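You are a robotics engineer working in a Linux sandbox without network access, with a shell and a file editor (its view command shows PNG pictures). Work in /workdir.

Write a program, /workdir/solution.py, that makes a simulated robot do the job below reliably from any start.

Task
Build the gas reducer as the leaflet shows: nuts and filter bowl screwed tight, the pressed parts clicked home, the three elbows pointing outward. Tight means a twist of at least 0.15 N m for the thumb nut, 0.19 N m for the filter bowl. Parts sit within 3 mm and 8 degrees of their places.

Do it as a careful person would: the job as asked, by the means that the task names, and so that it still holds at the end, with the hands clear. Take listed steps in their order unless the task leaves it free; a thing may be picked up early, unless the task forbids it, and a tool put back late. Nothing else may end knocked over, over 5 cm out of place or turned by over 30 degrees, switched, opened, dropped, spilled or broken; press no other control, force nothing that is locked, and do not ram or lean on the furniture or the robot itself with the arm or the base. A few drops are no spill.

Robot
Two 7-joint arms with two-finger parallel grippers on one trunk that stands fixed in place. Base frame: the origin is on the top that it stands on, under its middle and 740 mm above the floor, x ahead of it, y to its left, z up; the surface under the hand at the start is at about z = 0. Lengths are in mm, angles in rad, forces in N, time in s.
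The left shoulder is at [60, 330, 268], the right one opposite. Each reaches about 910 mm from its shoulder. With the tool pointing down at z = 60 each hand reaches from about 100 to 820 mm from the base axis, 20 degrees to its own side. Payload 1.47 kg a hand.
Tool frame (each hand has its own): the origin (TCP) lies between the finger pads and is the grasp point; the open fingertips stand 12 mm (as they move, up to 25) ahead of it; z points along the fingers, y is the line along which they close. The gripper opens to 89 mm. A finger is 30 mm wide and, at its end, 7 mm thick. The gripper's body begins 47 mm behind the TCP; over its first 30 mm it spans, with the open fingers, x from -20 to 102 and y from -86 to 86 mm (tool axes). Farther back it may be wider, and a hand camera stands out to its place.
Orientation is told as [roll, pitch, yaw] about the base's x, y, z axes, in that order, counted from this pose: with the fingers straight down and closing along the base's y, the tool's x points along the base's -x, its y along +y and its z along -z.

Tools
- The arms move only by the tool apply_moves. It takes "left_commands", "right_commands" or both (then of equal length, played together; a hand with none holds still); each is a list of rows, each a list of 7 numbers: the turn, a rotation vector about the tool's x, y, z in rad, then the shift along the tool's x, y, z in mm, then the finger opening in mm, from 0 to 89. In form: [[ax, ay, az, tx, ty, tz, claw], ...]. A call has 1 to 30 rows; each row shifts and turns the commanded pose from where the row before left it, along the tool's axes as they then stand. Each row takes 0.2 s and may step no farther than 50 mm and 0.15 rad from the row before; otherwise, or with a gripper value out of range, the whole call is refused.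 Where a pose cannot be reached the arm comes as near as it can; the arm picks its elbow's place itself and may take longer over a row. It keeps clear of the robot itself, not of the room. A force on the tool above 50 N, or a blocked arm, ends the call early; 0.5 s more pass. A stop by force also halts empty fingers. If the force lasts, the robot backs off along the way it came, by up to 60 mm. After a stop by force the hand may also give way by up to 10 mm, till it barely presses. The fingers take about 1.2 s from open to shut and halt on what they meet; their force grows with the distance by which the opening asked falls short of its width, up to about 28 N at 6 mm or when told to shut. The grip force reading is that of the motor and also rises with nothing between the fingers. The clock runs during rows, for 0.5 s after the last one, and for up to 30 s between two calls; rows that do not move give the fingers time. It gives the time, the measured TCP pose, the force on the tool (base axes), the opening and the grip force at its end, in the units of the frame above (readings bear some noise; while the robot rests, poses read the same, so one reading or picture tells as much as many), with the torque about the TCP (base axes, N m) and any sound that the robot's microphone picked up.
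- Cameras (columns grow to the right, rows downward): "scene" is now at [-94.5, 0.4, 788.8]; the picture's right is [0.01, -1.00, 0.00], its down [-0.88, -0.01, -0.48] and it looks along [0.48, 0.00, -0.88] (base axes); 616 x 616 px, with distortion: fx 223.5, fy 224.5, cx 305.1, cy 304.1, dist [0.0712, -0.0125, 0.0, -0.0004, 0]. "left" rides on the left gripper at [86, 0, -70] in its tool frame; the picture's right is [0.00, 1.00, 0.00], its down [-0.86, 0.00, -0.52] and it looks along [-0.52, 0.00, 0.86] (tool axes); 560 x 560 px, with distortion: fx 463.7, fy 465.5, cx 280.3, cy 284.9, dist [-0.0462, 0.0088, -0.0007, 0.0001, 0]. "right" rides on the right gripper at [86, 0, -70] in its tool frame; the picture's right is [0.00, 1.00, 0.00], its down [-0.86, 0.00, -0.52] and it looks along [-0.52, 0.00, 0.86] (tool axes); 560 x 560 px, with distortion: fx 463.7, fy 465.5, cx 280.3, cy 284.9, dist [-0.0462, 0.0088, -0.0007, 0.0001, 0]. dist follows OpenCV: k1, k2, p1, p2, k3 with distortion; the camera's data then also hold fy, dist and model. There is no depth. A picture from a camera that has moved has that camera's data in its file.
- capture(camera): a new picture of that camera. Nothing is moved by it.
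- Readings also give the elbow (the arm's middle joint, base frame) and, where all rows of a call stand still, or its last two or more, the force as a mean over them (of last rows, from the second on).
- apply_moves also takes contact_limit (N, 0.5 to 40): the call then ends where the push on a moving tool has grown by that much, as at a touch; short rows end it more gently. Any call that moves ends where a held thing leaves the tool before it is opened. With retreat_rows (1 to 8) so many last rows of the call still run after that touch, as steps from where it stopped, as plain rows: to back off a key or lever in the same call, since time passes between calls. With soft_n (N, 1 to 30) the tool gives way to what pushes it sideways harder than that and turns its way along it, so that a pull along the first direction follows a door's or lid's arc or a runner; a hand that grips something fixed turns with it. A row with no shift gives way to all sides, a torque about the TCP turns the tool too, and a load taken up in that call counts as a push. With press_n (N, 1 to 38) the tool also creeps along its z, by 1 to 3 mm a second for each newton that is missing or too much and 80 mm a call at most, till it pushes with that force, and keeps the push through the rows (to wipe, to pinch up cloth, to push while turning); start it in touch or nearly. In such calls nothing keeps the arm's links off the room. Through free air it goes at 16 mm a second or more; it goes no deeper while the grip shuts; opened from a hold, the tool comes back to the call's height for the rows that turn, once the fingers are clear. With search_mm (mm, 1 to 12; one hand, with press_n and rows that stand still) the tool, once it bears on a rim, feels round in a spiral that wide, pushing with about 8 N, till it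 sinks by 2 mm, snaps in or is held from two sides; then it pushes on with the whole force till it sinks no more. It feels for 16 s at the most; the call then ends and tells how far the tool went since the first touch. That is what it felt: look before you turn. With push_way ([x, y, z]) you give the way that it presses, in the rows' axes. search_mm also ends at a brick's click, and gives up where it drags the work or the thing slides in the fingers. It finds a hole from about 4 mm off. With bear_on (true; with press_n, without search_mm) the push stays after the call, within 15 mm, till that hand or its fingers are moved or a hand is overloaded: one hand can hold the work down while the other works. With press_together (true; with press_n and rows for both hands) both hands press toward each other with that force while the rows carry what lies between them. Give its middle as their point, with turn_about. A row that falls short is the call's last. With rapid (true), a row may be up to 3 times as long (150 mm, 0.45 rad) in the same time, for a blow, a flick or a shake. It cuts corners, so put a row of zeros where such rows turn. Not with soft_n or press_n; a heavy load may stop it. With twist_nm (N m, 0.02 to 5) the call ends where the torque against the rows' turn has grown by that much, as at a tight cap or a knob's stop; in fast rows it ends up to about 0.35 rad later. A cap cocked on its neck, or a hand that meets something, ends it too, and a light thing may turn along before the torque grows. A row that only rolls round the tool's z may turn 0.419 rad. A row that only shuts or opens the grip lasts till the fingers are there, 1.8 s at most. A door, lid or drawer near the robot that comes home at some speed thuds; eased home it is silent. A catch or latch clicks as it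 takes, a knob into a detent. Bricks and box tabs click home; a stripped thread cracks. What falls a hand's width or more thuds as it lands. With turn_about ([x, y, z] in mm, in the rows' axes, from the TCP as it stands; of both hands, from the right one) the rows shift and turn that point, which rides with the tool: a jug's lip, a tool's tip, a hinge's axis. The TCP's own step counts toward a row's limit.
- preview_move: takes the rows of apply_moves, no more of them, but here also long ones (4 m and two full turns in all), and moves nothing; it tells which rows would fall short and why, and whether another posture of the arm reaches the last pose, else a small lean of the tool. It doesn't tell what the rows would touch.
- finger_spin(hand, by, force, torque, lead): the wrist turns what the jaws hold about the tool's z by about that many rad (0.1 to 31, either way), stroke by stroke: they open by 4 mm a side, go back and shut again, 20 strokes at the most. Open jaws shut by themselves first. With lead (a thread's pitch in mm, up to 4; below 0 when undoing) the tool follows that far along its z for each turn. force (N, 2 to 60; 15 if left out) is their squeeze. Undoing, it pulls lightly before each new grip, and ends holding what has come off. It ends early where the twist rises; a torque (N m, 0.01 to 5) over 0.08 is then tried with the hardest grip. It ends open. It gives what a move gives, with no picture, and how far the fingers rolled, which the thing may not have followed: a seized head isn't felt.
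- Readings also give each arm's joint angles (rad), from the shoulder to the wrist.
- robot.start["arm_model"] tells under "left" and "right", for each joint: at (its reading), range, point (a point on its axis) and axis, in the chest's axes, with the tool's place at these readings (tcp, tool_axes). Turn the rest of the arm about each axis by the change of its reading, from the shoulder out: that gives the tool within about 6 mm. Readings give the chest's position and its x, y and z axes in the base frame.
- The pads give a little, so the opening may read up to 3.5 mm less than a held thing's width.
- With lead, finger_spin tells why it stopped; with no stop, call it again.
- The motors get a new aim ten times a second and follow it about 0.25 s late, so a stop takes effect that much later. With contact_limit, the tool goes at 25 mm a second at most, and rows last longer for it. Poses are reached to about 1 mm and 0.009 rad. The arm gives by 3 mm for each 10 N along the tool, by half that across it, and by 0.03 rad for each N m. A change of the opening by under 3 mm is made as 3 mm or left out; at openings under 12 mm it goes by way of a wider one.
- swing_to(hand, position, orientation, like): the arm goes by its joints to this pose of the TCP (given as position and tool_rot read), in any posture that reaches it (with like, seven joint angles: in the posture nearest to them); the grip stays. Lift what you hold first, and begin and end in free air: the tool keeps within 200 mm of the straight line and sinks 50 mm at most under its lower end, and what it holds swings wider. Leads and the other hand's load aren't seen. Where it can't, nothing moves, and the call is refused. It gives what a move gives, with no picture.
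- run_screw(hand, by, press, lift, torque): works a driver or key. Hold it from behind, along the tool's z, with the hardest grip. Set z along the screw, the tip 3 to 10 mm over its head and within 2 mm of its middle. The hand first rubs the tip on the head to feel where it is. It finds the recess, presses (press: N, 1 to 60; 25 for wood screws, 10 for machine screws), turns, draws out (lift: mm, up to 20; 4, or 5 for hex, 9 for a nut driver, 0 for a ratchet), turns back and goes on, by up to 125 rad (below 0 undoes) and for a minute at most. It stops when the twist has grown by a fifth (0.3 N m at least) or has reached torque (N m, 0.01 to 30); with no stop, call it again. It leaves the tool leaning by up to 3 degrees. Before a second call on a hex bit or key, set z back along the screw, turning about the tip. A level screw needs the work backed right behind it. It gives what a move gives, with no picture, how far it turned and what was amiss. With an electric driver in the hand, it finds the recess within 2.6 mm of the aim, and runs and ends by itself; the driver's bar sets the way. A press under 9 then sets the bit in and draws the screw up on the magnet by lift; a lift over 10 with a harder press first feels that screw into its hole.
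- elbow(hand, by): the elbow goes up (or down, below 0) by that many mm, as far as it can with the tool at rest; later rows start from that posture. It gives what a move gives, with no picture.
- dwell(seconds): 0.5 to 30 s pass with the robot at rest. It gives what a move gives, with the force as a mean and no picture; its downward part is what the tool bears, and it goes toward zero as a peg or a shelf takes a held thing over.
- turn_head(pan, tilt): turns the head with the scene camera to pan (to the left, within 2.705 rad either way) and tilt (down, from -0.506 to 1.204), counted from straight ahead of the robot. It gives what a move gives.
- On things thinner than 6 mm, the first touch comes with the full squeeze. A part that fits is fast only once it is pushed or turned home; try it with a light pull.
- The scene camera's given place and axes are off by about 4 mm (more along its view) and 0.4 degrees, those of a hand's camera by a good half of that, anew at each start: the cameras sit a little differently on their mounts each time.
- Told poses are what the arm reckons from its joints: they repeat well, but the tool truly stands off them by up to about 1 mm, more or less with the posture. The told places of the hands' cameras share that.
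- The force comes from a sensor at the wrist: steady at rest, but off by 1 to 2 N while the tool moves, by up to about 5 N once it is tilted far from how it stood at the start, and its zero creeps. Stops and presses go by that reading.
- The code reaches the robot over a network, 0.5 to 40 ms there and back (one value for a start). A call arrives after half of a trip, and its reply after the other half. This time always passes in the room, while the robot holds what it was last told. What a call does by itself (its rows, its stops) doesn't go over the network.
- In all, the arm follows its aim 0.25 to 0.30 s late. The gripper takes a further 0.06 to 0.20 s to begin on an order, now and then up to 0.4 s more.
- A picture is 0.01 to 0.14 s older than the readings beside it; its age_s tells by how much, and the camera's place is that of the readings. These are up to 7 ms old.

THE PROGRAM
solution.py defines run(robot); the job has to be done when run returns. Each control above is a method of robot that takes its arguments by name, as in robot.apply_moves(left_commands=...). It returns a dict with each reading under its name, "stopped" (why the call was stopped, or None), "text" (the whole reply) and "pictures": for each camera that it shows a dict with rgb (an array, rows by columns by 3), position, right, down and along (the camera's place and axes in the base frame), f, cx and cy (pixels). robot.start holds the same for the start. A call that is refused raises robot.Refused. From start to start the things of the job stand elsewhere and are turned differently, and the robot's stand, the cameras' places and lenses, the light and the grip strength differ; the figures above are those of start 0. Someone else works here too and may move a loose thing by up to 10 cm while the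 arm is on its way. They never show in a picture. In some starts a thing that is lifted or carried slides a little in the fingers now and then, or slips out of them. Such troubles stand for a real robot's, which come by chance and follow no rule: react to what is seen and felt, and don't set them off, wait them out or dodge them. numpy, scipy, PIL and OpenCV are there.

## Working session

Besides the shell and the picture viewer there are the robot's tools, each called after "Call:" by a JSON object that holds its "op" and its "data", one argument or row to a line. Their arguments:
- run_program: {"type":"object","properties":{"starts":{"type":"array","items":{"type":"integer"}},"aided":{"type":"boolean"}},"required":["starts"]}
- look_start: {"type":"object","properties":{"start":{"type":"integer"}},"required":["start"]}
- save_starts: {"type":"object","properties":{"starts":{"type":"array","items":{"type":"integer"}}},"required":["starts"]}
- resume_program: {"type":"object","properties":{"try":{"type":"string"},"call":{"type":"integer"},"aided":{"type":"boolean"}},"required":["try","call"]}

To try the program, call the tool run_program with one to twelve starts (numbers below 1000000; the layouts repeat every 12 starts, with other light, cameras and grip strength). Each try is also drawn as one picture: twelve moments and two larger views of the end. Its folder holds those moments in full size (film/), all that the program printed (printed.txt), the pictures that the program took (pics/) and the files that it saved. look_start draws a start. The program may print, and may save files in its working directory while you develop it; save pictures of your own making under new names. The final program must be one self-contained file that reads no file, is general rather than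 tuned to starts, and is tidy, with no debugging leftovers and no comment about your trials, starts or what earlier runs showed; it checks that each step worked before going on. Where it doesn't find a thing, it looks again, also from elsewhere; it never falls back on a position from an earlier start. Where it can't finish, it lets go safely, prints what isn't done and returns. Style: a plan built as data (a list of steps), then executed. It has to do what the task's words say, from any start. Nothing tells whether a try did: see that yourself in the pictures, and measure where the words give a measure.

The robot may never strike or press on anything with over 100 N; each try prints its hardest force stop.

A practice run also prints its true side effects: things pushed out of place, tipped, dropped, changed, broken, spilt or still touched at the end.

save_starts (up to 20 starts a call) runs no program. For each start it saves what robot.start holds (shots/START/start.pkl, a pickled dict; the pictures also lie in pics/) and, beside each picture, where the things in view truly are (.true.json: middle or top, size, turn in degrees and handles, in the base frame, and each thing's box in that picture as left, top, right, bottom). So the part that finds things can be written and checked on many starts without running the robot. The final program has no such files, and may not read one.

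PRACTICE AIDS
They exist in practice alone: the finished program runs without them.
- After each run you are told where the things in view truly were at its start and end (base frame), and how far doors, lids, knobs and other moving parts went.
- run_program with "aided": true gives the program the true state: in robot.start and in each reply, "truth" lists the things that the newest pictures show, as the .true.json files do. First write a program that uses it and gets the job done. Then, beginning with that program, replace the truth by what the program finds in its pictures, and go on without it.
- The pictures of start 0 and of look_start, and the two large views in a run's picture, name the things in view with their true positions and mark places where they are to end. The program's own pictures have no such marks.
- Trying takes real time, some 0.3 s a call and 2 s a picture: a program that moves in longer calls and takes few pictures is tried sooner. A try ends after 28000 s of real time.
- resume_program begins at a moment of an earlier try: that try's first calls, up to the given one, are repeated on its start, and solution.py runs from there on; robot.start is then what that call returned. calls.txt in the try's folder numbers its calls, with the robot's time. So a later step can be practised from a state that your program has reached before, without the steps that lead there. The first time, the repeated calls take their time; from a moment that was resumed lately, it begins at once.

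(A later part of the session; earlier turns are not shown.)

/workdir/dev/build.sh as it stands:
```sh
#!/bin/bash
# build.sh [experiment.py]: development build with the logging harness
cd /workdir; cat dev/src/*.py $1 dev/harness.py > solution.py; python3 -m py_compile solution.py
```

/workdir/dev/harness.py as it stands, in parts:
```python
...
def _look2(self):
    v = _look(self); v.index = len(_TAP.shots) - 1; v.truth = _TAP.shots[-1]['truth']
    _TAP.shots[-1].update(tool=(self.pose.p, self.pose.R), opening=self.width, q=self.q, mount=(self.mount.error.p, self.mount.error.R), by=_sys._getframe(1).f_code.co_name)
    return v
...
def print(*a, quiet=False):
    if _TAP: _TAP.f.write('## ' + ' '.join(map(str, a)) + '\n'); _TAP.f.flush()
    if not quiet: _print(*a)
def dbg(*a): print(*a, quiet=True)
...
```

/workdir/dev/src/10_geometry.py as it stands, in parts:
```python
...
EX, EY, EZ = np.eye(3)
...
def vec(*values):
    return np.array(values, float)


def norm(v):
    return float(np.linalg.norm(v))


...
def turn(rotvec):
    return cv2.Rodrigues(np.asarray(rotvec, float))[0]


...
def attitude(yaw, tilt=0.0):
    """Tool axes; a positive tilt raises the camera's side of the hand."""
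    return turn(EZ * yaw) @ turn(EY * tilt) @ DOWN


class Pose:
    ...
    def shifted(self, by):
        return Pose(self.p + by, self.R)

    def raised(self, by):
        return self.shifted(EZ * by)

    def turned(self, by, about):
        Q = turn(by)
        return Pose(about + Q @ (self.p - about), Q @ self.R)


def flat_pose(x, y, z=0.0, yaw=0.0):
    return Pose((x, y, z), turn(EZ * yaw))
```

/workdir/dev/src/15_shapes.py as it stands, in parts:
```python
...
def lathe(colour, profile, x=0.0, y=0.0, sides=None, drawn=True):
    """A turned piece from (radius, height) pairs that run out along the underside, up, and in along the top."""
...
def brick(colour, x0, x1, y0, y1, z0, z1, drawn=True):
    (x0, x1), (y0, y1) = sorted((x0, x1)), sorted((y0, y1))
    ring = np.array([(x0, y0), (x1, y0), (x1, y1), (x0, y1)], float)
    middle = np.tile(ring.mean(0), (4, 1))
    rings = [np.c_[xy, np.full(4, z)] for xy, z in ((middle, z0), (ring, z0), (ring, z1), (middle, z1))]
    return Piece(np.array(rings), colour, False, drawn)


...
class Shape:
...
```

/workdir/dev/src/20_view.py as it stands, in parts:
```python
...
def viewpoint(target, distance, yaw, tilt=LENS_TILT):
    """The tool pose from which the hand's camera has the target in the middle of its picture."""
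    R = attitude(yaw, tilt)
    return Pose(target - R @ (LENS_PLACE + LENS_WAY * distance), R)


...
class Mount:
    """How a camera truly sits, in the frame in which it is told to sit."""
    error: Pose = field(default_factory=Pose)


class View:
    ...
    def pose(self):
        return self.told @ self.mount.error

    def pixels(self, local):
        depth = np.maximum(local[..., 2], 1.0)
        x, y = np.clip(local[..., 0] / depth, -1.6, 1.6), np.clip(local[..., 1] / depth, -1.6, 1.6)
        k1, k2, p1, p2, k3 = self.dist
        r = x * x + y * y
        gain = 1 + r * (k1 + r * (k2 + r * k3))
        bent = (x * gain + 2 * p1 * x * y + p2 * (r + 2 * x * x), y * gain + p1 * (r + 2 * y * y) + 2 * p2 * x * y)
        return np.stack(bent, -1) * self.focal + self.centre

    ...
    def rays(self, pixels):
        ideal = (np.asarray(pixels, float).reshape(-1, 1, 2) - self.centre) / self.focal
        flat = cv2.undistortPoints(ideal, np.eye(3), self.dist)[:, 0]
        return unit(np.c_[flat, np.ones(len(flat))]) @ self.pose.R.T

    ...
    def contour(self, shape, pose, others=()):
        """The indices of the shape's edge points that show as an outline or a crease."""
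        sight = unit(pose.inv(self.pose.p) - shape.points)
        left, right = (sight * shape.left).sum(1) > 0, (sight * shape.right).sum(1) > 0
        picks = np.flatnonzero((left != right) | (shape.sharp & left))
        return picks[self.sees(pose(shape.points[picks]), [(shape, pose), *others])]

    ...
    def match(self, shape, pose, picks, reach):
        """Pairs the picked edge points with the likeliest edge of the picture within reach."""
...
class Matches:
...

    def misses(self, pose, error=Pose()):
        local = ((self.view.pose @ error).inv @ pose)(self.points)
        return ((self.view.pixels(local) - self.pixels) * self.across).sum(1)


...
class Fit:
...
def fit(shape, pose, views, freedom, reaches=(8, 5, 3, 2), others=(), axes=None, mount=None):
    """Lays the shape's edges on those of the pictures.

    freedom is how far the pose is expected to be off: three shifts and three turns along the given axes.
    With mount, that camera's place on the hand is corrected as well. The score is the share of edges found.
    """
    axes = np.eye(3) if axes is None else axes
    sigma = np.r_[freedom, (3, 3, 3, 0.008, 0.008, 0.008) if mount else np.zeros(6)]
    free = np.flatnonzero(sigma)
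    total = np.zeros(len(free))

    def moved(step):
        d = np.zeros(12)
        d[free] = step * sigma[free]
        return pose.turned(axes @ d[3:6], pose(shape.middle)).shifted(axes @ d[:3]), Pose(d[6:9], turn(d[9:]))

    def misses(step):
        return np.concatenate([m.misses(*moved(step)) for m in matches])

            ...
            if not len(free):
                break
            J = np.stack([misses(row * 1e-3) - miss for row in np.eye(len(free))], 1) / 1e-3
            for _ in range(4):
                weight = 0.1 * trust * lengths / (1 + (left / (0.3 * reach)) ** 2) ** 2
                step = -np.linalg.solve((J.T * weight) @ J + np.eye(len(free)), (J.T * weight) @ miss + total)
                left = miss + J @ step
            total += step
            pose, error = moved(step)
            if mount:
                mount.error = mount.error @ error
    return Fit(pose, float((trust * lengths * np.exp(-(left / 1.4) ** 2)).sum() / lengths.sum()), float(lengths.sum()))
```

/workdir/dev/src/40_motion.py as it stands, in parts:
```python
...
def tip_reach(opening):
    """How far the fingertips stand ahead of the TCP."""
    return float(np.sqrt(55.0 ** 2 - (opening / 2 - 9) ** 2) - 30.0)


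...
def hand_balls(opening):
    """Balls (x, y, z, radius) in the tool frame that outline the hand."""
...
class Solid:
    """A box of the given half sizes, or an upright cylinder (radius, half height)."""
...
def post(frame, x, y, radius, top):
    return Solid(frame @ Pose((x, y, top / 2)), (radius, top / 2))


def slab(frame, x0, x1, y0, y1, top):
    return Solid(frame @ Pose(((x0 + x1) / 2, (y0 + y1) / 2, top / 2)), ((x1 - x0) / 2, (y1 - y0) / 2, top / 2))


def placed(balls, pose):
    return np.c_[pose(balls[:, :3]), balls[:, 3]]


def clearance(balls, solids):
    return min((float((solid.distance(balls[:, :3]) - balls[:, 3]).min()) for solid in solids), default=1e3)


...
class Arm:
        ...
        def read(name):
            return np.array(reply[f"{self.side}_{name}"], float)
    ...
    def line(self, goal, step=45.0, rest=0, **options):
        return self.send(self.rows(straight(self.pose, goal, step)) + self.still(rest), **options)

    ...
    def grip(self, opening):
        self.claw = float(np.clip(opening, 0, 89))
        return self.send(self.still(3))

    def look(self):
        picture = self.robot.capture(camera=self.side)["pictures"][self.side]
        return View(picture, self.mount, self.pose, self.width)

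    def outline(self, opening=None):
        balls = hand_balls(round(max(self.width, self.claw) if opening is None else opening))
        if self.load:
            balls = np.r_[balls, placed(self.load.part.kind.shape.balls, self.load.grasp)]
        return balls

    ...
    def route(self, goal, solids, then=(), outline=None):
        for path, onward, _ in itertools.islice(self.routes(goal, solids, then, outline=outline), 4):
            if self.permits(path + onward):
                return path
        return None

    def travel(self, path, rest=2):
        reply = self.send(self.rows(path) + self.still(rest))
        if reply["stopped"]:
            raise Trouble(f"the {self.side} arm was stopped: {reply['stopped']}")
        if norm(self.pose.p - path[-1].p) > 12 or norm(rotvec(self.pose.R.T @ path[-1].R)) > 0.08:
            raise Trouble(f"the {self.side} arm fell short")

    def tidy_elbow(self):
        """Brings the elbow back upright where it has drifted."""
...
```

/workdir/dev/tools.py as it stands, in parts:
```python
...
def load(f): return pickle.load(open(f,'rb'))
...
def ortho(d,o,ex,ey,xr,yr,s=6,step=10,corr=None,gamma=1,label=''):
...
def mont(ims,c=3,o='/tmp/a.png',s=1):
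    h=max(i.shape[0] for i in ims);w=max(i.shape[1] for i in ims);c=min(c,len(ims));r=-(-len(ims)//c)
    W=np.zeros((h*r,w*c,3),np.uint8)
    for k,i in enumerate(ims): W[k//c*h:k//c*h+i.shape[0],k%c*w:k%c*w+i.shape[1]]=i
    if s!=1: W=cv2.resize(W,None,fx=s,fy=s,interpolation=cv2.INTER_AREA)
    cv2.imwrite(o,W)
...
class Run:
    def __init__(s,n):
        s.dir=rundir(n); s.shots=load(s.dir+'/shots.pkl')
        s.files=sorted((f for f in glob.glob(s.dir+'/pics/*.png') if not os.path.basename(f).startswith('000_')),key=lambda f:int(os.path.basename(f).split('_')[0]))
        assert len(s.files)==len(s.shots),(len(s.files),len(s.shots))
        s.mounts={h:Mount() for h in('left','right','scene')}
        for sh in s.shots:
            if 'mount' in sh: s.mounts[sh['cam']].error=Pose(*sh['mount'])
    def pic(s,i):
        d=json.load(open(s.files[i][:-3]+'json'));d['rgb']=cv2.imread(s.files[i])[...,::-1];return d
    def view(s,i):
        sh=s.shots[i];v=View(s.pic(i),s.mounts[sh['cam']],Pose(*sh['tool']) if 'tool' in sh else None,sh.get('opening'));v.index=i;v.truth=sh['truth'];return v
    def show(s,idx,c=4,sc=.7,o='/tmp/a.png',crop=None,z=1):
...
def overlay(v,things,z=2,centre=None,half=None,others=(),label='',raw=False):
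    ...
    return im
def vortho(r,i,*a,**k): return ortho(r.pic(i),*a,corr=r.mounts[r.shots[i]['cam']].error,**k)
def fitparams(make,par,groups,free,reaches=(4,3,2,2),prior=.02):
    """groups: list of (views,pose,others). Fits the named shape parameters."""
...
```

View /tmp/a.png

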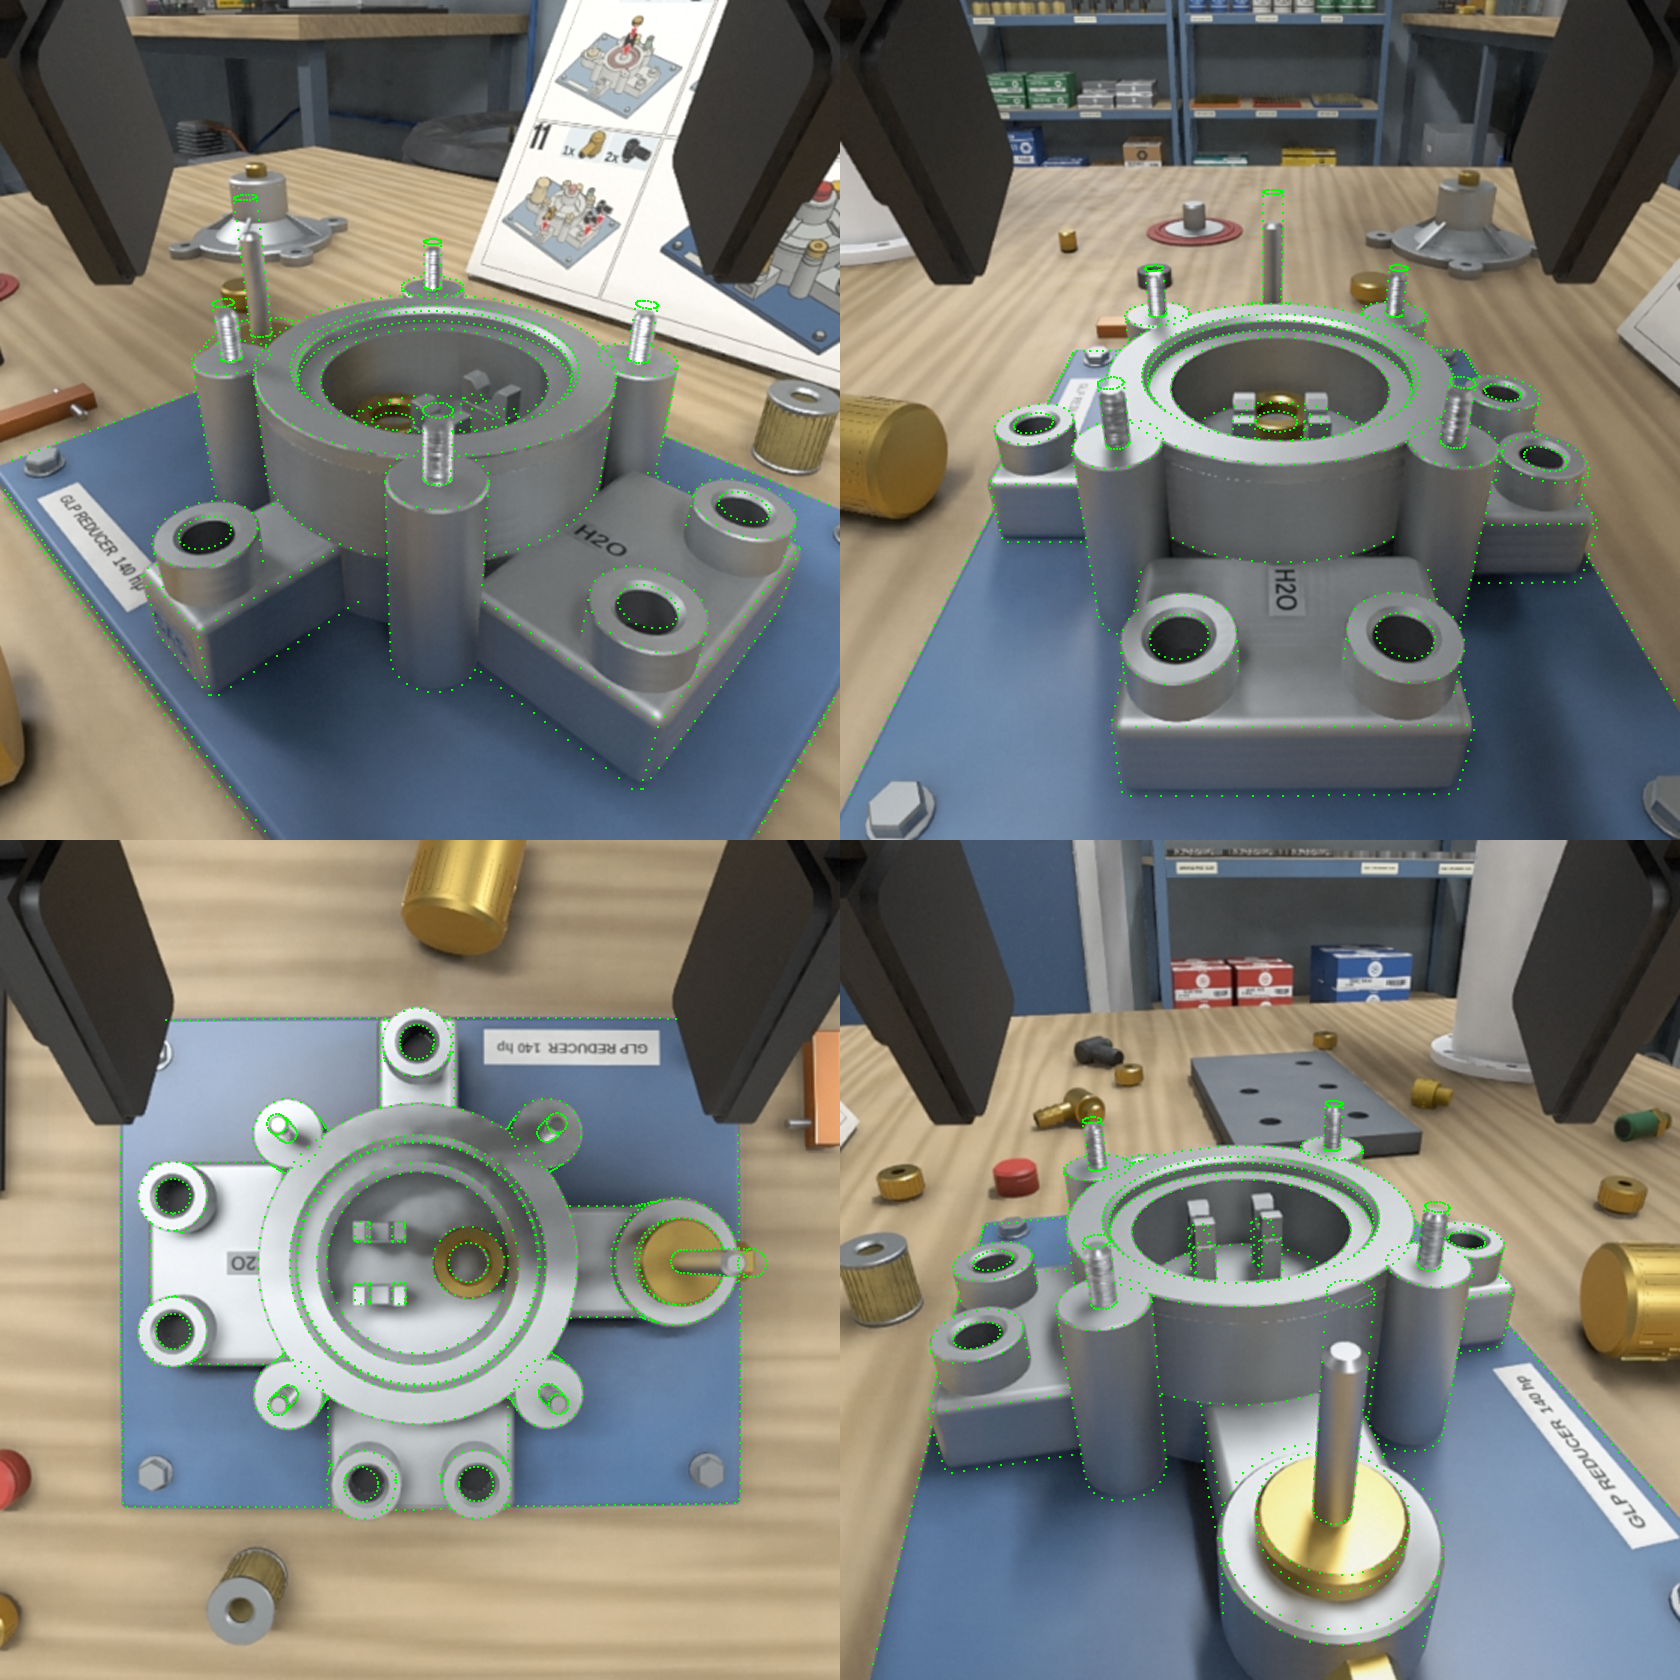

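```bash
cd /workdir && cat > dev/fitbody.py <<'EOF'
exec(open('/workdir/dev/tools.py').read())
r=Run(4);V=[r.view(i) for i in range(20)]
B,M=load('/workdir/dev/cal0.pkl');B=[Pose(*b) for b in B]
for h in M: r.mounts[h].error=Pose(*M[h])
par=dict(px=89.5,py0=-109,py1=119,pz=7.5,rr=46.6,rz=58,ri=37.3,rc=36,lz=53.2,ci=30,fz=30,sx=37.9,sr=10.1,sz=71,st=2.8,
 gx=-70.1,gz=40,wx=21.5,wy=-78,fx=70.2,fy=18.4,br=11,bc=7.2,bh=5.6,bd=2,bz=29,ww=33.6,we=-89.5,gw=12.4,ge=-81.4,fw=30.2,fe=82.8,
 vy=16.5,vz=36,vr=11.5,vc=7.5,vi=5.8,oy=85.2,orr=20.7,oz=32,tr=14,tz=37,pr=3.5,ptz=76,o2z=28,ow=18,kx0=6.8,kx1=12.8,ky=-11.8,kw=7.7,kz=48,kg=2.2,kk=4.4,kd=44.5,kb=40)
def make(**k):
    g=type('P',(),k)
    P=[brick('blue',-g.px,g.px,g.py0,g.py1,0,g.pz),lathe('grey',[(0,30),(g.rr,30),(g.rr,g.rz),(g.ri,g.rz),(g.rc,g.rz-1.5),(g.rc,g.lz),(g.ci,g.lz),(g.ci,g.fz),(0,g.fz)]),rod('grey',42,8,29,drawn=False)]
    for a in(-1,1):
        P+=[brick('grey',a*g.kx0,a*g.kx1,g.ky-g.kw,g.ky+g.kw,g.fz,g.kb,drawn=False)]
        for b in(-1,1):
            P+=[rod('grey',g.sr,g.pz,g.rz,a*g.sx,b*g.sx),lathe('grey',[(g.st,g.rz),(g.st,g.sz-1),(g.st-1,g.sz),(0,g.sz)],a*g.sx,b*g.sx),brick('grey',a*g.kx0,a*g.kx1,g.ky+b*g.kk,g.ky+b*g.kw,g.kz-2,g.kz)]
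    for x,y in((g.gx,0),(g.wx,g.wy),(-g.wx,g.wy),(g.fx,g.fy),(g.fx,-g.fy)):
        P+=[lathe('grey',[(g.br,g.bz),(g.br,g.gz),(g.bc,g.gz),(g.bh,g.gz-g.bd),(g.bh,g.gz-12)],x,y)]
    P+=[brick('grey',-g.ww,g.ww,g.we,-35,g.pz,g.bz,False),brick('grey',g.ge,-35,-g.gw,g.gw,g.pz,g.bz,False),brick('grey',35,g.fe,-g.fw,g.fw,g.pz,g.bz,False),brick('grey',-g.ow,g.ow,35,g.oy,g.pz,g.o2z,False)]
    P+=[lathe('brass',[(g.vr,g.fz),(g.vr,g.vz),(g.vc,g.vz),(g.vi,g.vz-1.5),(g.vi,g.fz)],0,g.vy),rod('grey',g.orr,g.pz,g.oz,0,g.oy),lathe('brass',[(g.tr,g.oz),(g.tr,g.tz-1),(g.tr-1,g.tz),(0,g.tz)],0,g.oy),lathe('grey',[(g.pr,g.tz),(g.pr,g.ptz-1.3),(g.pr-1.3,g.ptz),(0,g.ptz)],0,g.oy)]
    return Shape(*P,spacing=3)
for reaches in ((6,4),(4,3),(3,2),(2,2)):
    par=fitparams(make,par,[(V[:10],B[0],()),(V[10:],B[1],())],[k for k in par if reaches[0]<4 or k not in('bc','vc','vi','kk')],reaches)
    sh=make(**par)
    for k,h in enumerate(('left','right')):
        f=fit(sh,B[k],V[k*10:k*10+10],(9,9,1,0,0,.1),reaches,mount=r.mounts[h]);B[k]=f.pose
print(par)
pickle.dump(([(b.p,b.R) for b in B],{h:(m.error.p,m.error.R) for h,m in r.mounts.items()}),open('/workdir/dev/cal0.pkl','wb'))
from scipy.optimize import least_squares
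for k in(0,1):
    vs=V[k*10:k*10+10];ms=[v.match(sh,B[k],v.contour(sh,B[k]),2) for v in vs];f0=vs[0].focal.copy();c0=vs[0].centre.copy();d0=vs[0].dist.copy()
    def res(x):
        for v in vs: v.focal=f0+x[12:14];v.centre=c0+x[14:16];v.dist=d0+[x[16]/1000,0,0,0,0]
        return np.concatenate([m.misses(Pose(B[k].p+x[:3],turn(x[3:6]/1000)),Pose(x[6:9],turn(x[9:12]/1000)))[m.trust>.7] for m in ms])
    for n in(12,17):
        s=least_squares(lambda x:res(np.r_[x,np.zeros(17-n)]),np.zeros(n),loss='cauchy',f_scale=.4);print(B[k].p,s.x,round(s.cost))
    res(np.zeros(17))
mont([overlay(V[i],[(sh,B[0])],4,B[0](c),55,raw=raw) for raw in(1,0) for i,c in((2,(0,-8,44)),(1,(0,-2,40)),(7,(0,0,40)),(9,(0,85,40)))],4)
EOF
python3 dev/fitbody.py
```

```text
{'px': 89.37, 'py0': -108.98, 'py1': 118.69, 'pz': 6.87, 'rr': 46.62, 'rz': 57.9, 'ri': 37.33, 'rc': 35.92, 'lz': 53.25, 'ci': 29.99, 'fz': 30.19, 'sx': 37.91, 'sr': 10.18, 'sz': 71.68, 'st': 2.85, 'gx': -70.01, 'gz': 40.64, 'wx': 21.42, 'wy': -77.83, 'fx': 70.18, 'fy': 18.36, 'br': 10.96, 'bc': 6.93, 'bh': 5.66, 'bd': 1.59, 'bz': 29.0, 'ww': 33.6, 'we': -89.5, 'gw': 12.4, 'ge': -81.4, 'fw': 30.2, 'fe': 82.8, 'vy': 16.54, 'vz': 35.42, 'vr': 11.57, 'vc': 7.45, 'vi': 6.32, 'oy': 85.41, 'orr': 20.5, 'oz': 32.08, 'tr': 14.25, 'tz': 37.59, 'pr': 3.64, 'ptz': 74.56, 'o2z': 28.0, 'ow': 18.0, 'kx0': 7.01, 'kx1': 12.76, 'ky': -12.03, 'kw': 8.03, 'kz': 47.24, 'kg': 2.2, 'kk': 4.52, 'kd': 44.5, 'kb': 40.0}
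[345.08  -0.12   0.12] [-0.02 -0.02  0.   -0.47  0.52  2.93 -0.05 -0.06  0.04 -0.21  0.27 -0.14] 1241
[345.08  -0.12   0.12] [-0.04 -0.02 -0.17 -0.56  0.85  2.43 -0.09 -0.49 -0.74  3.33 -2.23  0.29  2.58  2.95 -1.34 -2.63 -2.1 ] 1197
[345.24  -0.85   0.53] [-0.04  0.02 -0.03 -0.32  1.14 -5.04  0.06 -0.08 -0.02 -0.37 -0.42 -0.32] 1214
[345.24  -0.85   0.53] [-0.04  0.05 -0.16 -0.25  1.26 -4.94  0.27 -0.47 -0.85  0.21  1.61 -0.64  2.52  3.11  1.53 -1.15 -3.38] 1185
```

View /tmp/a.png

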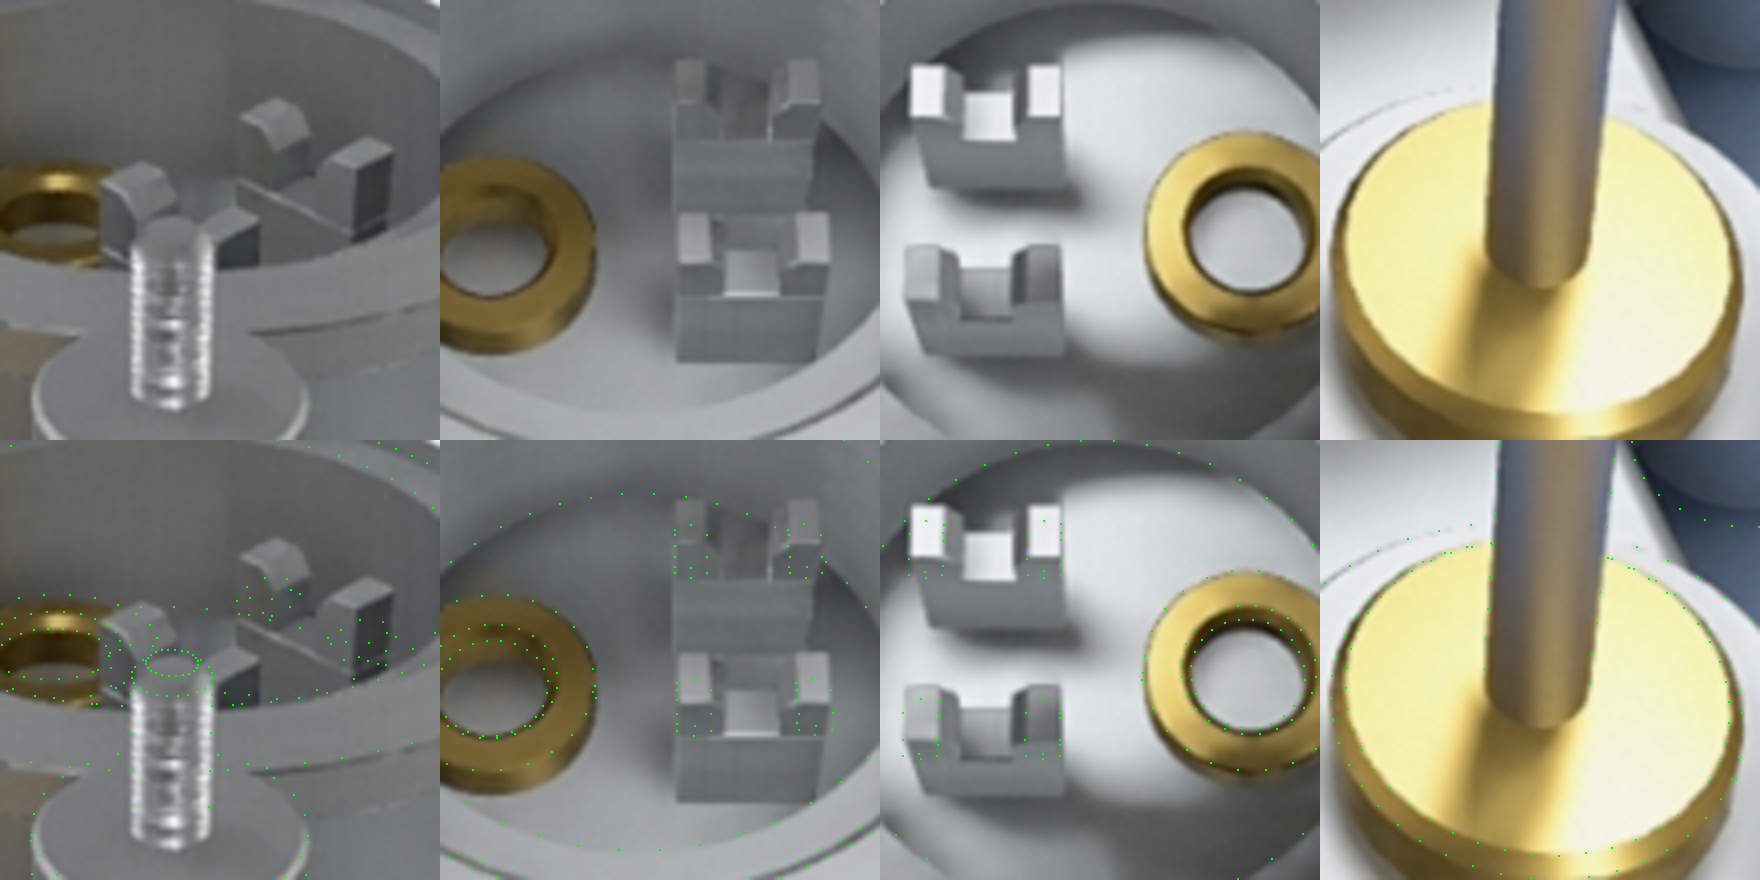

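```bash
cd /workdir && python3 - <<'EOF'
p='dev/src/20_view.py';s=open(p).read()
s=s.replace('''    """How a camera truly sits, in the frame in which it is told to sit."""
    error: Pose = field(default_factory=Pose)
''','''    """How a camera's true place and focal length differ from the told ones."""
    error: Pose = field(default_factory=Pose)
    zoom: float = 1.0
''')
s=s.replace("def pixels(self, local):","def pixels(self, local, zoom=1.0):").replace("* self.focal + self.centre","* (self.focal * self.mount.zoom * zoom) + self.centre").replace("- self.centre) / self.focal","- self.centre) / (self.focal * self.mount.zoom)")
s=s.replace("def misses(self, pose, error=Pose()):","def misses(self, pose, error=Pose(), zoom=1.0):").replace("self.view.pixels(local) -","self.view.pixels(local, zoom) -")
s=s.replace("(3, 3, 3, 0.008, 0.008, 0.008) if mount else np.zeros(6)","(3, 3, 3, 0.008, 0.008, 0.008, 0.005) if mount else np.zeros(7)").replace("d = np.zeros(12)","d = np.zeros(13)")
s=s.replace("        return pose.turned(axes @ d[3:6], pose(shape.middle)).shifted(axes @ d[:3]), Pose(d[6:9], turn(d[9:]))","        there = pose.turned(axes @ d[3:6], pose(shape.middle)).shifted(axes @ d[:3])\n        return there, Pose(d[6:9], turn(d[9:12])), 1 + d[12]")
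s=s.replace("pose, error = moved(step)","pose, error, zoom = moved(step)").replace("mount.error = mount.error @ error","mount.error, mount.zoom = mount.error @ error, mount.zoom * zoom")
open(p,'w').write(s)
p='dev/harness.py';s=open(p).read();s=s.replace("self.mount.error.R),","self.mount.error.R), zoom=self.mount.zoom,");open(p,'w').write(s)
p='dev/tools.py';s=open(p).read();s=s.replace("error=Pose(*sh['mount'])","error=Pose(*sh['mount']);s.mounts[sh['cam']].zoom=sh.get('zoom',1)")
s=s.replace("def vortho(r,i,*a,**k): return ortho(r.pic(i),*a,corr=r.mounts[r.shots[i]['cam']].error,**k)","def vortho(r,i,*a,**k):\n    m=r.mounts[r.shots[i]['cam']];d=r.pic(i);d['f']*=m.zoom;d['fy']*=m.zoom;return ortho(d,*a,corr=m.error,**k)")
open(p,'w').write(s)
p='dev/fitbody.py';s=open(p).read()
s=s.replace("kz=48","kz=51.5").replace("sz=71,","sz=70.3,").replace("kb=40","kb=45").replace("ptz=76","ptz=74.5").replace("((6,4),(4,3),(3,2),(2,2))","((4,3),(3,2),(3,2),(3,2),(2,2),(2,2),(2,2),(2,2))").replace("g.kz-2,g.kz","g.kb,g.kz")
s=s[:s.index('pickle.dump')]+"pickle.dump(([(b.p,b.R) for b in B],{h:(m.error.p,m.error.R,m.zoom) for h,m in r.mounts.items()}),open('/workdir/dev/cal0z.pkl','wb'));print([(b.p,b.yaw) for b in B],[(m.error.p,m.zoom) for m in r.mounts.values()])\n"
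open(p,'w').write(s)
EOF
python3 dev/fitbody.py
cat > dev/e2.py <<'EOF'
def run(robot):
    L,R=Arm(robot,'left'),Arm(robot,'right')
    B=flat_pose(345,0)
    T={'lever':(279,156,8,0,11),'diaphragm':(293,343,22,0,15),'spring':(122,28,30,0,24),'seat':(405,202,14,0,25),'cover':(482,302,53,0,30),'magnet':(277,230,10,0,21),'pin':(212,295,14,0,12),'bowl':(202,18,38,166,38),
       'element':(466,-63,26,0,24),'nut':(363,-329,13,0,20),'cap':(427,-161,13,0,21),'water':(475,-340,19,113,40),'gas':(402,-248,19,23,40),'bung':(178,-232,18,0,18),'sensor':(70,-160,18,0,18)}
    base=[slab(B,-90,90,-115,120,76),Solid(Pose((605,-62,130),turn(EY*0.52)),(3,215,150))]
    solids=base+[post(Pose(),t[0],t[1],50 if k=='cover' else 20,t[2]) for k,t in T.items()]
    def go(a,goal,then=()):
        p=a.route(goal,solids,then)
        if p is None: dbg('no route',a.side,goal.p); return False
        a.travel(p,3); return True
    def park(a): go(a,Pose((200,a.sign*600,300),attitude(a.sign*2.5))); a.tidy_elbow()
    park(L);park(R)
    idx={}
    for k,(x,y,h,_,w) in T.items():
        a,o=(L,R) if y>0 else (R,L); s=a.sign; I=idx[k]={'table':[],'show':[]}
        c=vec(x,y,h/2)
        for yaws,tilt in (((2.4,1.6,3.2),.54),((1.2,2.4,3),-.4),((4.4,3.6,2.8),-.4)):
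            for yaw in yaws:
                g=viewpoint(c,160 if h<35 else 185,s*yaw,tilt)
                if clearance(placed(a.outline(),g),solids)>8 and go(a,g):
                    v=a.look(); I['table'].append(v.index)
                    for t in v.truth:
                        if k in t['name'] and norm(np.array(t['centre'])-c)<30: c=np.array(t['centre']); I['truth']=t
                    break
        if k in('water','gas','bung','sensor'): continue
        z={'cover':34,'bowl':10,'lever':1.5,'spring':12,'diaphragm':13}.get(k,h-6)+tip_reach(w)
        for yaw in ({'lever':[np.pi],'bowl':[np.radians(166)]}.get(k,[s*2.4,s*1.57,s*3.14,0])):
            g=Pose((c[0],c[1],z),attitude(yaw))
            if clearance(placed(hand_balls(w+14),g),base)>2 and go(a,g.raised(80),[g]): break
        else: print('cannot',k); continue
        a.grip(w+14); a.line(g.raised(10),rest=1); a.line(g,rest=2); a.grip(0); I['grasp']=(a.pose.p,a.pose.R); print(k,a.width,a.force)
        a.line(g.raised(120),rest=2); I['hand']=a.look().index
        if go(a,Pose((380,s*30,260),attitude(-s*np.pi/2,-np.pi/2))):
            for tilt in (.54,1.5):
                if go(o,viewpoint(vec(380,0,260),165 if h<35 else 200,-s*np.pi/2,tilt)): I['show'].append(o.look().index); I['holder']=(a.pose.p,a.pose.R,a.width)
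            go(o,Pose((300,-s*450,300),attitude(-s*1.57)))
        go(a,g.raised(80),[g]); a.line(g.raised(8),rest=1); a.line(g,contact_limit=4); a.grip(w+14); a.line(g.raised(150)); a.grip(89); a.tidy_elbow()
        _pk.dump(idx,open('idx.pkl','wb'))
        if k=='bowl': park(L)
    _pk.dump(idx,open('idx.pkl','wb'))
EOF
dev/build.sh dev/e2.py
```

```text
{'px': 89.32, 'py0': -108.87, 'py1': 118.48, 'pz': 6.87, 'rr': 46.62, 'rz': 57.98, 'ri': 37.34, 'rc': 35.91, 'lz': 53.34, 'ci': 29.98, 'fz': 30.32, 'sx': 37.95, 'sr': 10.16, 'sz': 71.76, 'st': 2.86, 'gx': -70.05, 'gz': 40.59, 'wx': 21.46, 'wy': -77.88, 'fx': 70.19, 'fy': 18.37, 'br': 10.97, 'bc': 6.94, 'bh': 5.68, 'bd': 1.66, 'bz': 29.0, 'ww': 33.6, 'we': -89.5, 'gw': 12.4, 'ge': -81.4, 'fw': 30.2, 'fe': 82.8, 'vy': 16.54, 'vz': 35.62, 'vr': 11.54, 'vc': 7.46, 'vi': 6.42, 'oy': 85.59, 'orr': 20.6, 'oz': 31.96, 'tr': 14.27, 'tz': 37.44, 'pr': 3.63, 'ptz': 74.51, 'o2z': 28.0, 'ow': 18.0, 'kx0': 6.85, 'kx1': 12.61, 'ky': -11.73, 'kw': 7.79, 'kz': 52.28, 'kg': 2.2, 'kk': 4.37, 'kd': 44.5, 'kb': 45.81}
[(array([345.06,  -0.12,  -0.09]), 0.0028490305025938856), (array([345.26,  -0.83,   0.33]), -0.007026897971033952)] [(array([ 0.46, -1.09,  1.26]), np.float64(1.0125087747506845)), (array([-0.81, -2.89,  3.31]), np.float64(1.0111045215145698)), (array([0., 0., 0.]), 1.0)]
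```

Call:
{"op": "run_program", "data": {
  "starts": [0],
  "aided": true
}}

```text
start 0: the program ran to its end; ended at 636 s after 373 calls; force stops 0; side effects: none; picture: runs/005_start0/film.png
truly, at the start (base frame, mm): valve lever middle [279.0, 156.0, 4.0], turned 0.0 degrees; diaphragm middle [293.0, 343.0, 11.0], turned -23.0 degrees; main spring middle [122.0, 28.0, 15.0], turned 141.0 degrees; spring seat middle [405.0, 202.0, 7.0], turned 21.0 degrees; reducer cover middle [482.0, 302.0, 27.0], turned 124.0 degrees; filter element middle [466.0, -63.0, 13.0], turned -42.0 degrees; ring magnet middle [277.0, 230.0, 5.0], turned -80.0 degrees; thumb nut middle [482.0, -165.0, 7.0], turned -111.0 degrees; thumb nut middle [194.0, -399.0, 7.0], turned 75.0 degrees; thumb nut middle [147.0, -79.0, 7.0], turned -150.0 degrees; thumb nut middle [363.0, -329.0, 7.0], turned 129.0 degrees; adjuster cap middle [427.0, -161.0, 7.0], turned -120.0 degrees; filter bowl middle [202.0, 18.0, 19.0], turned 166.0 degrees; water elbow middle [475.0, -340.0, 9.0], turned 113.0 degrees; water elbow middle [378.0, -392.0, 9.0], turned 137.0 degrees; gas elbow middle [402.0, -248.0, 8.0], turned 23.0 degrees
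truly, at the end (base frame, mm): valve lever middle [331.0, 180.0, 4.0], turned 3.0 degrees; diaphragm middle [293.0, 343.0, 11.0], turned -23.0 degrees; main spring middle [121.0, 28.0, 15.0], turned 140.0 degrees; spring seat middle [405.0, 202.0, 7.0], turned 21.0 degrees; reducer cover middle [482.0, 301.0, 27.0], turned 131.0 degrees; filter element middle [466.0, -62.0, 13.0], turned -42.0 degrees; ring magnet middle [277.0, 230.0, 5.0], turned -79.0 degrees; thumb nut middle [482.0, -165.0, 7.0], turned -111.0 degrees; thumb nut middle [194.0, -399.0, 7.0], turned 75.0 degrees; thumb nut middle [147.0, -79.0, 7.0], turned -150.0 degrees; adjuster cap middle [427.0, -161.0, 7.0], turned -120.0 degrees; filter bowl middle [201.0, 15.0, 19.0], turned -104.0 degrees; water elbow middle [475.0, -340.0, 9.0], turned 113.0 degrees; gas elbow middle [402.0, -248.0, 8.0], turned 23.0 degrees; temperature sensor middle [70.0, -160.0, 8.0], turned 100.0 degrees; inlet bung middle [173.0, -234.0, 9.0], turned 137.0 degrees
cannot lever
diaphragm 16.7 [ 0.1 -0.4  0.4]
spring 24.3 [-0.2 -0.5  0.5]
seat 24.9 [ 0.5 -0.1  0.5]
cover 37.6 [-0.3 -0.1  1.5]
magnet 20.7 [0.2 0.1 0.1]
cannot pin
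bowl 37.6 [ 0.5 -0.3  0.3]
element 23.9 [0.1 0.2 1. ]
nut 19.9 [ 0.2 -0.2  0.9]
cap 20.7 [ 0.5 -0.1  1. ]
real 617s, in calls 610s, pictures 65
```

```bash
cd /workdir; grep -c "no route" runs/005_start0/log.txt; grep -E "short|REFUS" runs/005_start0/log.txt | cut -c1-330 | head -8; sed -n 7,24p runs/005_start0/log.txt | cut -c1-200; python3 -c "
exec(open('dev/tools.py').read())
r=Run(5);I=load(r.dir+'/idx.pkl');print({k:(v['table'],v.get('hand'),v['show']) for k,v in I.items()})
r.show([i for v in I.values() for i in v['table']],8,1,crop=(170,165,390,385))
r.show([i for v in I.values() for i in v['show']],6,1,crop=(130,125,430,425),o='/tmp/b.png')
r.show([v['hand'] for v in I.values() if 'hand' in v],5,.9,crop=(80,60,480,460),o='/tmp/c.png')"
```

```text
24
53 tNone preview_move {'left':(13,[-0.08,-0.72,1.3,47.33,-4.33,1.54],89.0)} ->  left hand would fall short: row 3, 4, 5 (row 3: the arm would meet the robot's body; short by 4.0 mm and 0.122 rad; another posture of the arm reaches the last pose)
193 tNone preview_move {'left':(16,[-0.2,0.46,0.82,-221.11,9.6,67.16],89.0)} ->  left hand would fall short: row 15, 16 (row 15: the arm would meet the robot's body; short by 8.0 mm and 0.0 rad; no clear posture reaches the last pose from here; it does with the tool turned by [-0.262, 0.0, 0.0] rad about the base axes)
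194 tNone preview_move {'left':(20,[-0.2,0.46,0.82,-262.08,9.44,55.77],89.0)} ->  left hand would fall short: row 19, 20 (row 19: the arm would meet the robot's body; short by 8.0 mm and 0.0 rad; no clear posture reaches the last pose from here; it does with the tool turned by [-0.262, 0.0, 0.0] rad about the base axes)
364 tNone preview_move {'right':(18,[0.09,-0.39,-2.1,28.63,7.37,0.58],89.0)} ->  right hand would fall short: row 18 (row 18: the arm would meet the robot's body; short by 2.0 mm and 0.122 rad; no clear posture reaches the last pose from here; it does with the tool turned by [-0.087, 0.227, -0.105] rad about the base axes)
365 tNone preview_move {'right':(21,[0.09,-0.39,-2.1,69.06,7.53,3.29],89.0)} ->  right hand would fall short: row 21 (row 21: the arm would meet the robot's body; short by 10.0 mm and 0.0 rad; no clear posture reaches the last pose from here; it does with the tool turned by [-0.087, 0.227, -0.105] rad about the base axes)
366 tNone preview_move {'right':(23,[0.09,-0.39,-2.1,118.47,7.72,6.61],89.0)} ->  right hand would fall short: row 23 (row 23: the arm would meet the robot's body; short by 10.0 mm and 0.0 rad; no clear posture reaches the last pose from here; it does with the tool turned by [-0.087, 0.227, -0.105] rad about the base axes)
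367 tNone preview_move {'right':(26,[0.09,-0.39,-2.1,-115.11,-173.96,45.17],89.0)} ->  right hand would fall short: row 3, 4, 5, 6, 7, 8, 26 (row 3: the arm would meet the robot's body; short by 29.0 mm and 0.0 rad; no clear posture reaches the last pose from here; it does with the tool turned by [-0.087, 0.227, -0.105] rad abou
## no route left [251.6  181.1   59.74]
7 tNone preview_move {'left':(18,[-0.22,0.59,0.82,291.62,154.35,285.51],88.7)} ->  every row is in reach
8 t19.4 apply_moves {'left':(21,[-0.22,0.59,0.82,291.62,154.35,285.51],88.7)} -> [277.5,193.6,60.0] [0.007,0.537,1.607] [0.7,0.9,-0.5] [-0.15,0.1,-0.05] 88.7 0.1 q[-0.2,-0.5,0.5,3.0,1.2,0.8,-2.3] 
9 tNone capture {'camera':'left'} -> #0 
10 tNone preview_move {'left':(27,[0.09,-0.1,-2.83,51.72,8.81,3.38],88.7)} ->  every row is in reach
11 t26.1 apply_moves {'left':(30,[0.09,-0.1,-2.83,51.72,8.81,3.38],88.7)} -> [286.3,178.2,67.6] [0.005,-0.405,-1.889] [0.7,0.9,-0.9] [-0.18,0.11,-0.02] 88.7 0.1 q[-0.7,-0.6,1.1,2.9,1.2,1.1,0.7] 
12 tNone capture {'camera':'left'} -> #1 
## cannot lever
## no route left [265.6  368.1   66.74]
13 tNone preview_move {'left':(27,[-0.06,0.12,2.83,-42.22,-97.93,-92.13],88.7)} ->  every row is in reach
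14 t32.9 apply_moves {'left':(30,[-0.06,0.12,2.83,-42.22,-97.93,-92.13],88.7)} -> [290.4,379.9,66.8] [0.005,0.538,1.604] [0.6,0.9,-0.4] [-0.14,0.09,-0.05] 88.7 0.0 q[-0.6,-0.2,0.0,2.8,0.6,0.9,-2.6] 
15 tNone capture {'camera':'left'} -> #2 
16 tNone preview_move {'left':(13,[-0.02,-0.93,0.41,100.43,-2.52,3.87],88.7)} ->  every row is in reach
17 t38.5 apply_moves {'left':(16,[-0.02,-0.93,0.41,100.43,-2.52,3.87],88.7)} -> [285.1,321.5,74.2] [-0.002,-0.401,1.201] [-0.2,-0.8,0.5] [0.08,-0.02,0.01] 88.7 0.1 q[0.7,-0.7,-0.5,3.1,-0.9,0.9,-0.9] 
18 tNone capture {'camera':'left'} -> #3 
19 tNone preview_move {'left':(27,[-0.56,-0.0,-3.18,-1.38,-30.31,0.51],88.7)} ->  every row is in reach
20 t45.2 apply_moves {'left':(30,[-0.56,-0.0,-3.18,-1.38,-30.31,0.51],88.7)} -> [300.0,364.6,74.0] [0.0,-0.398,-1.883] [0.6,0.6,-0.9] [-0.13,0.11,-0.02] 88.7 0.0 q[0.3,-0.4,-0.8,2.8,0.1,0.8,0.9] 
21 tNone capture {'camera':'left'} -> #4 
{'lever': ([0, 1], None, []), 'diaphragm': ([2, 3, 4], 5, [6, 7]), 'spring': ([8, 9, 10], 11, [12, 13]), 'seat': ([14, 15, 16], 17, [18, 19]), 'cover': ([20, 21, 22], 23, [24, 25]), 'magnet': ([26, 27, 28], 29, [30, 31]), 'pin': ([32, 33], None, []), 'bowl': ([34, 35], 36, [37, 38]), 'element': ([], 39, [40, 41]), 'nut': ([42, 43, 44], 45, [46, 47]), 'cap': ([48, 49, 50], 51, [52, 53]), 'water': ([54, 55, 56], None, []), 'gas': ([57, 58, 59], None, []), 'bung': ([60, 61], None, []), 'sensor': ([62, 63, 64], None, [])}
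```

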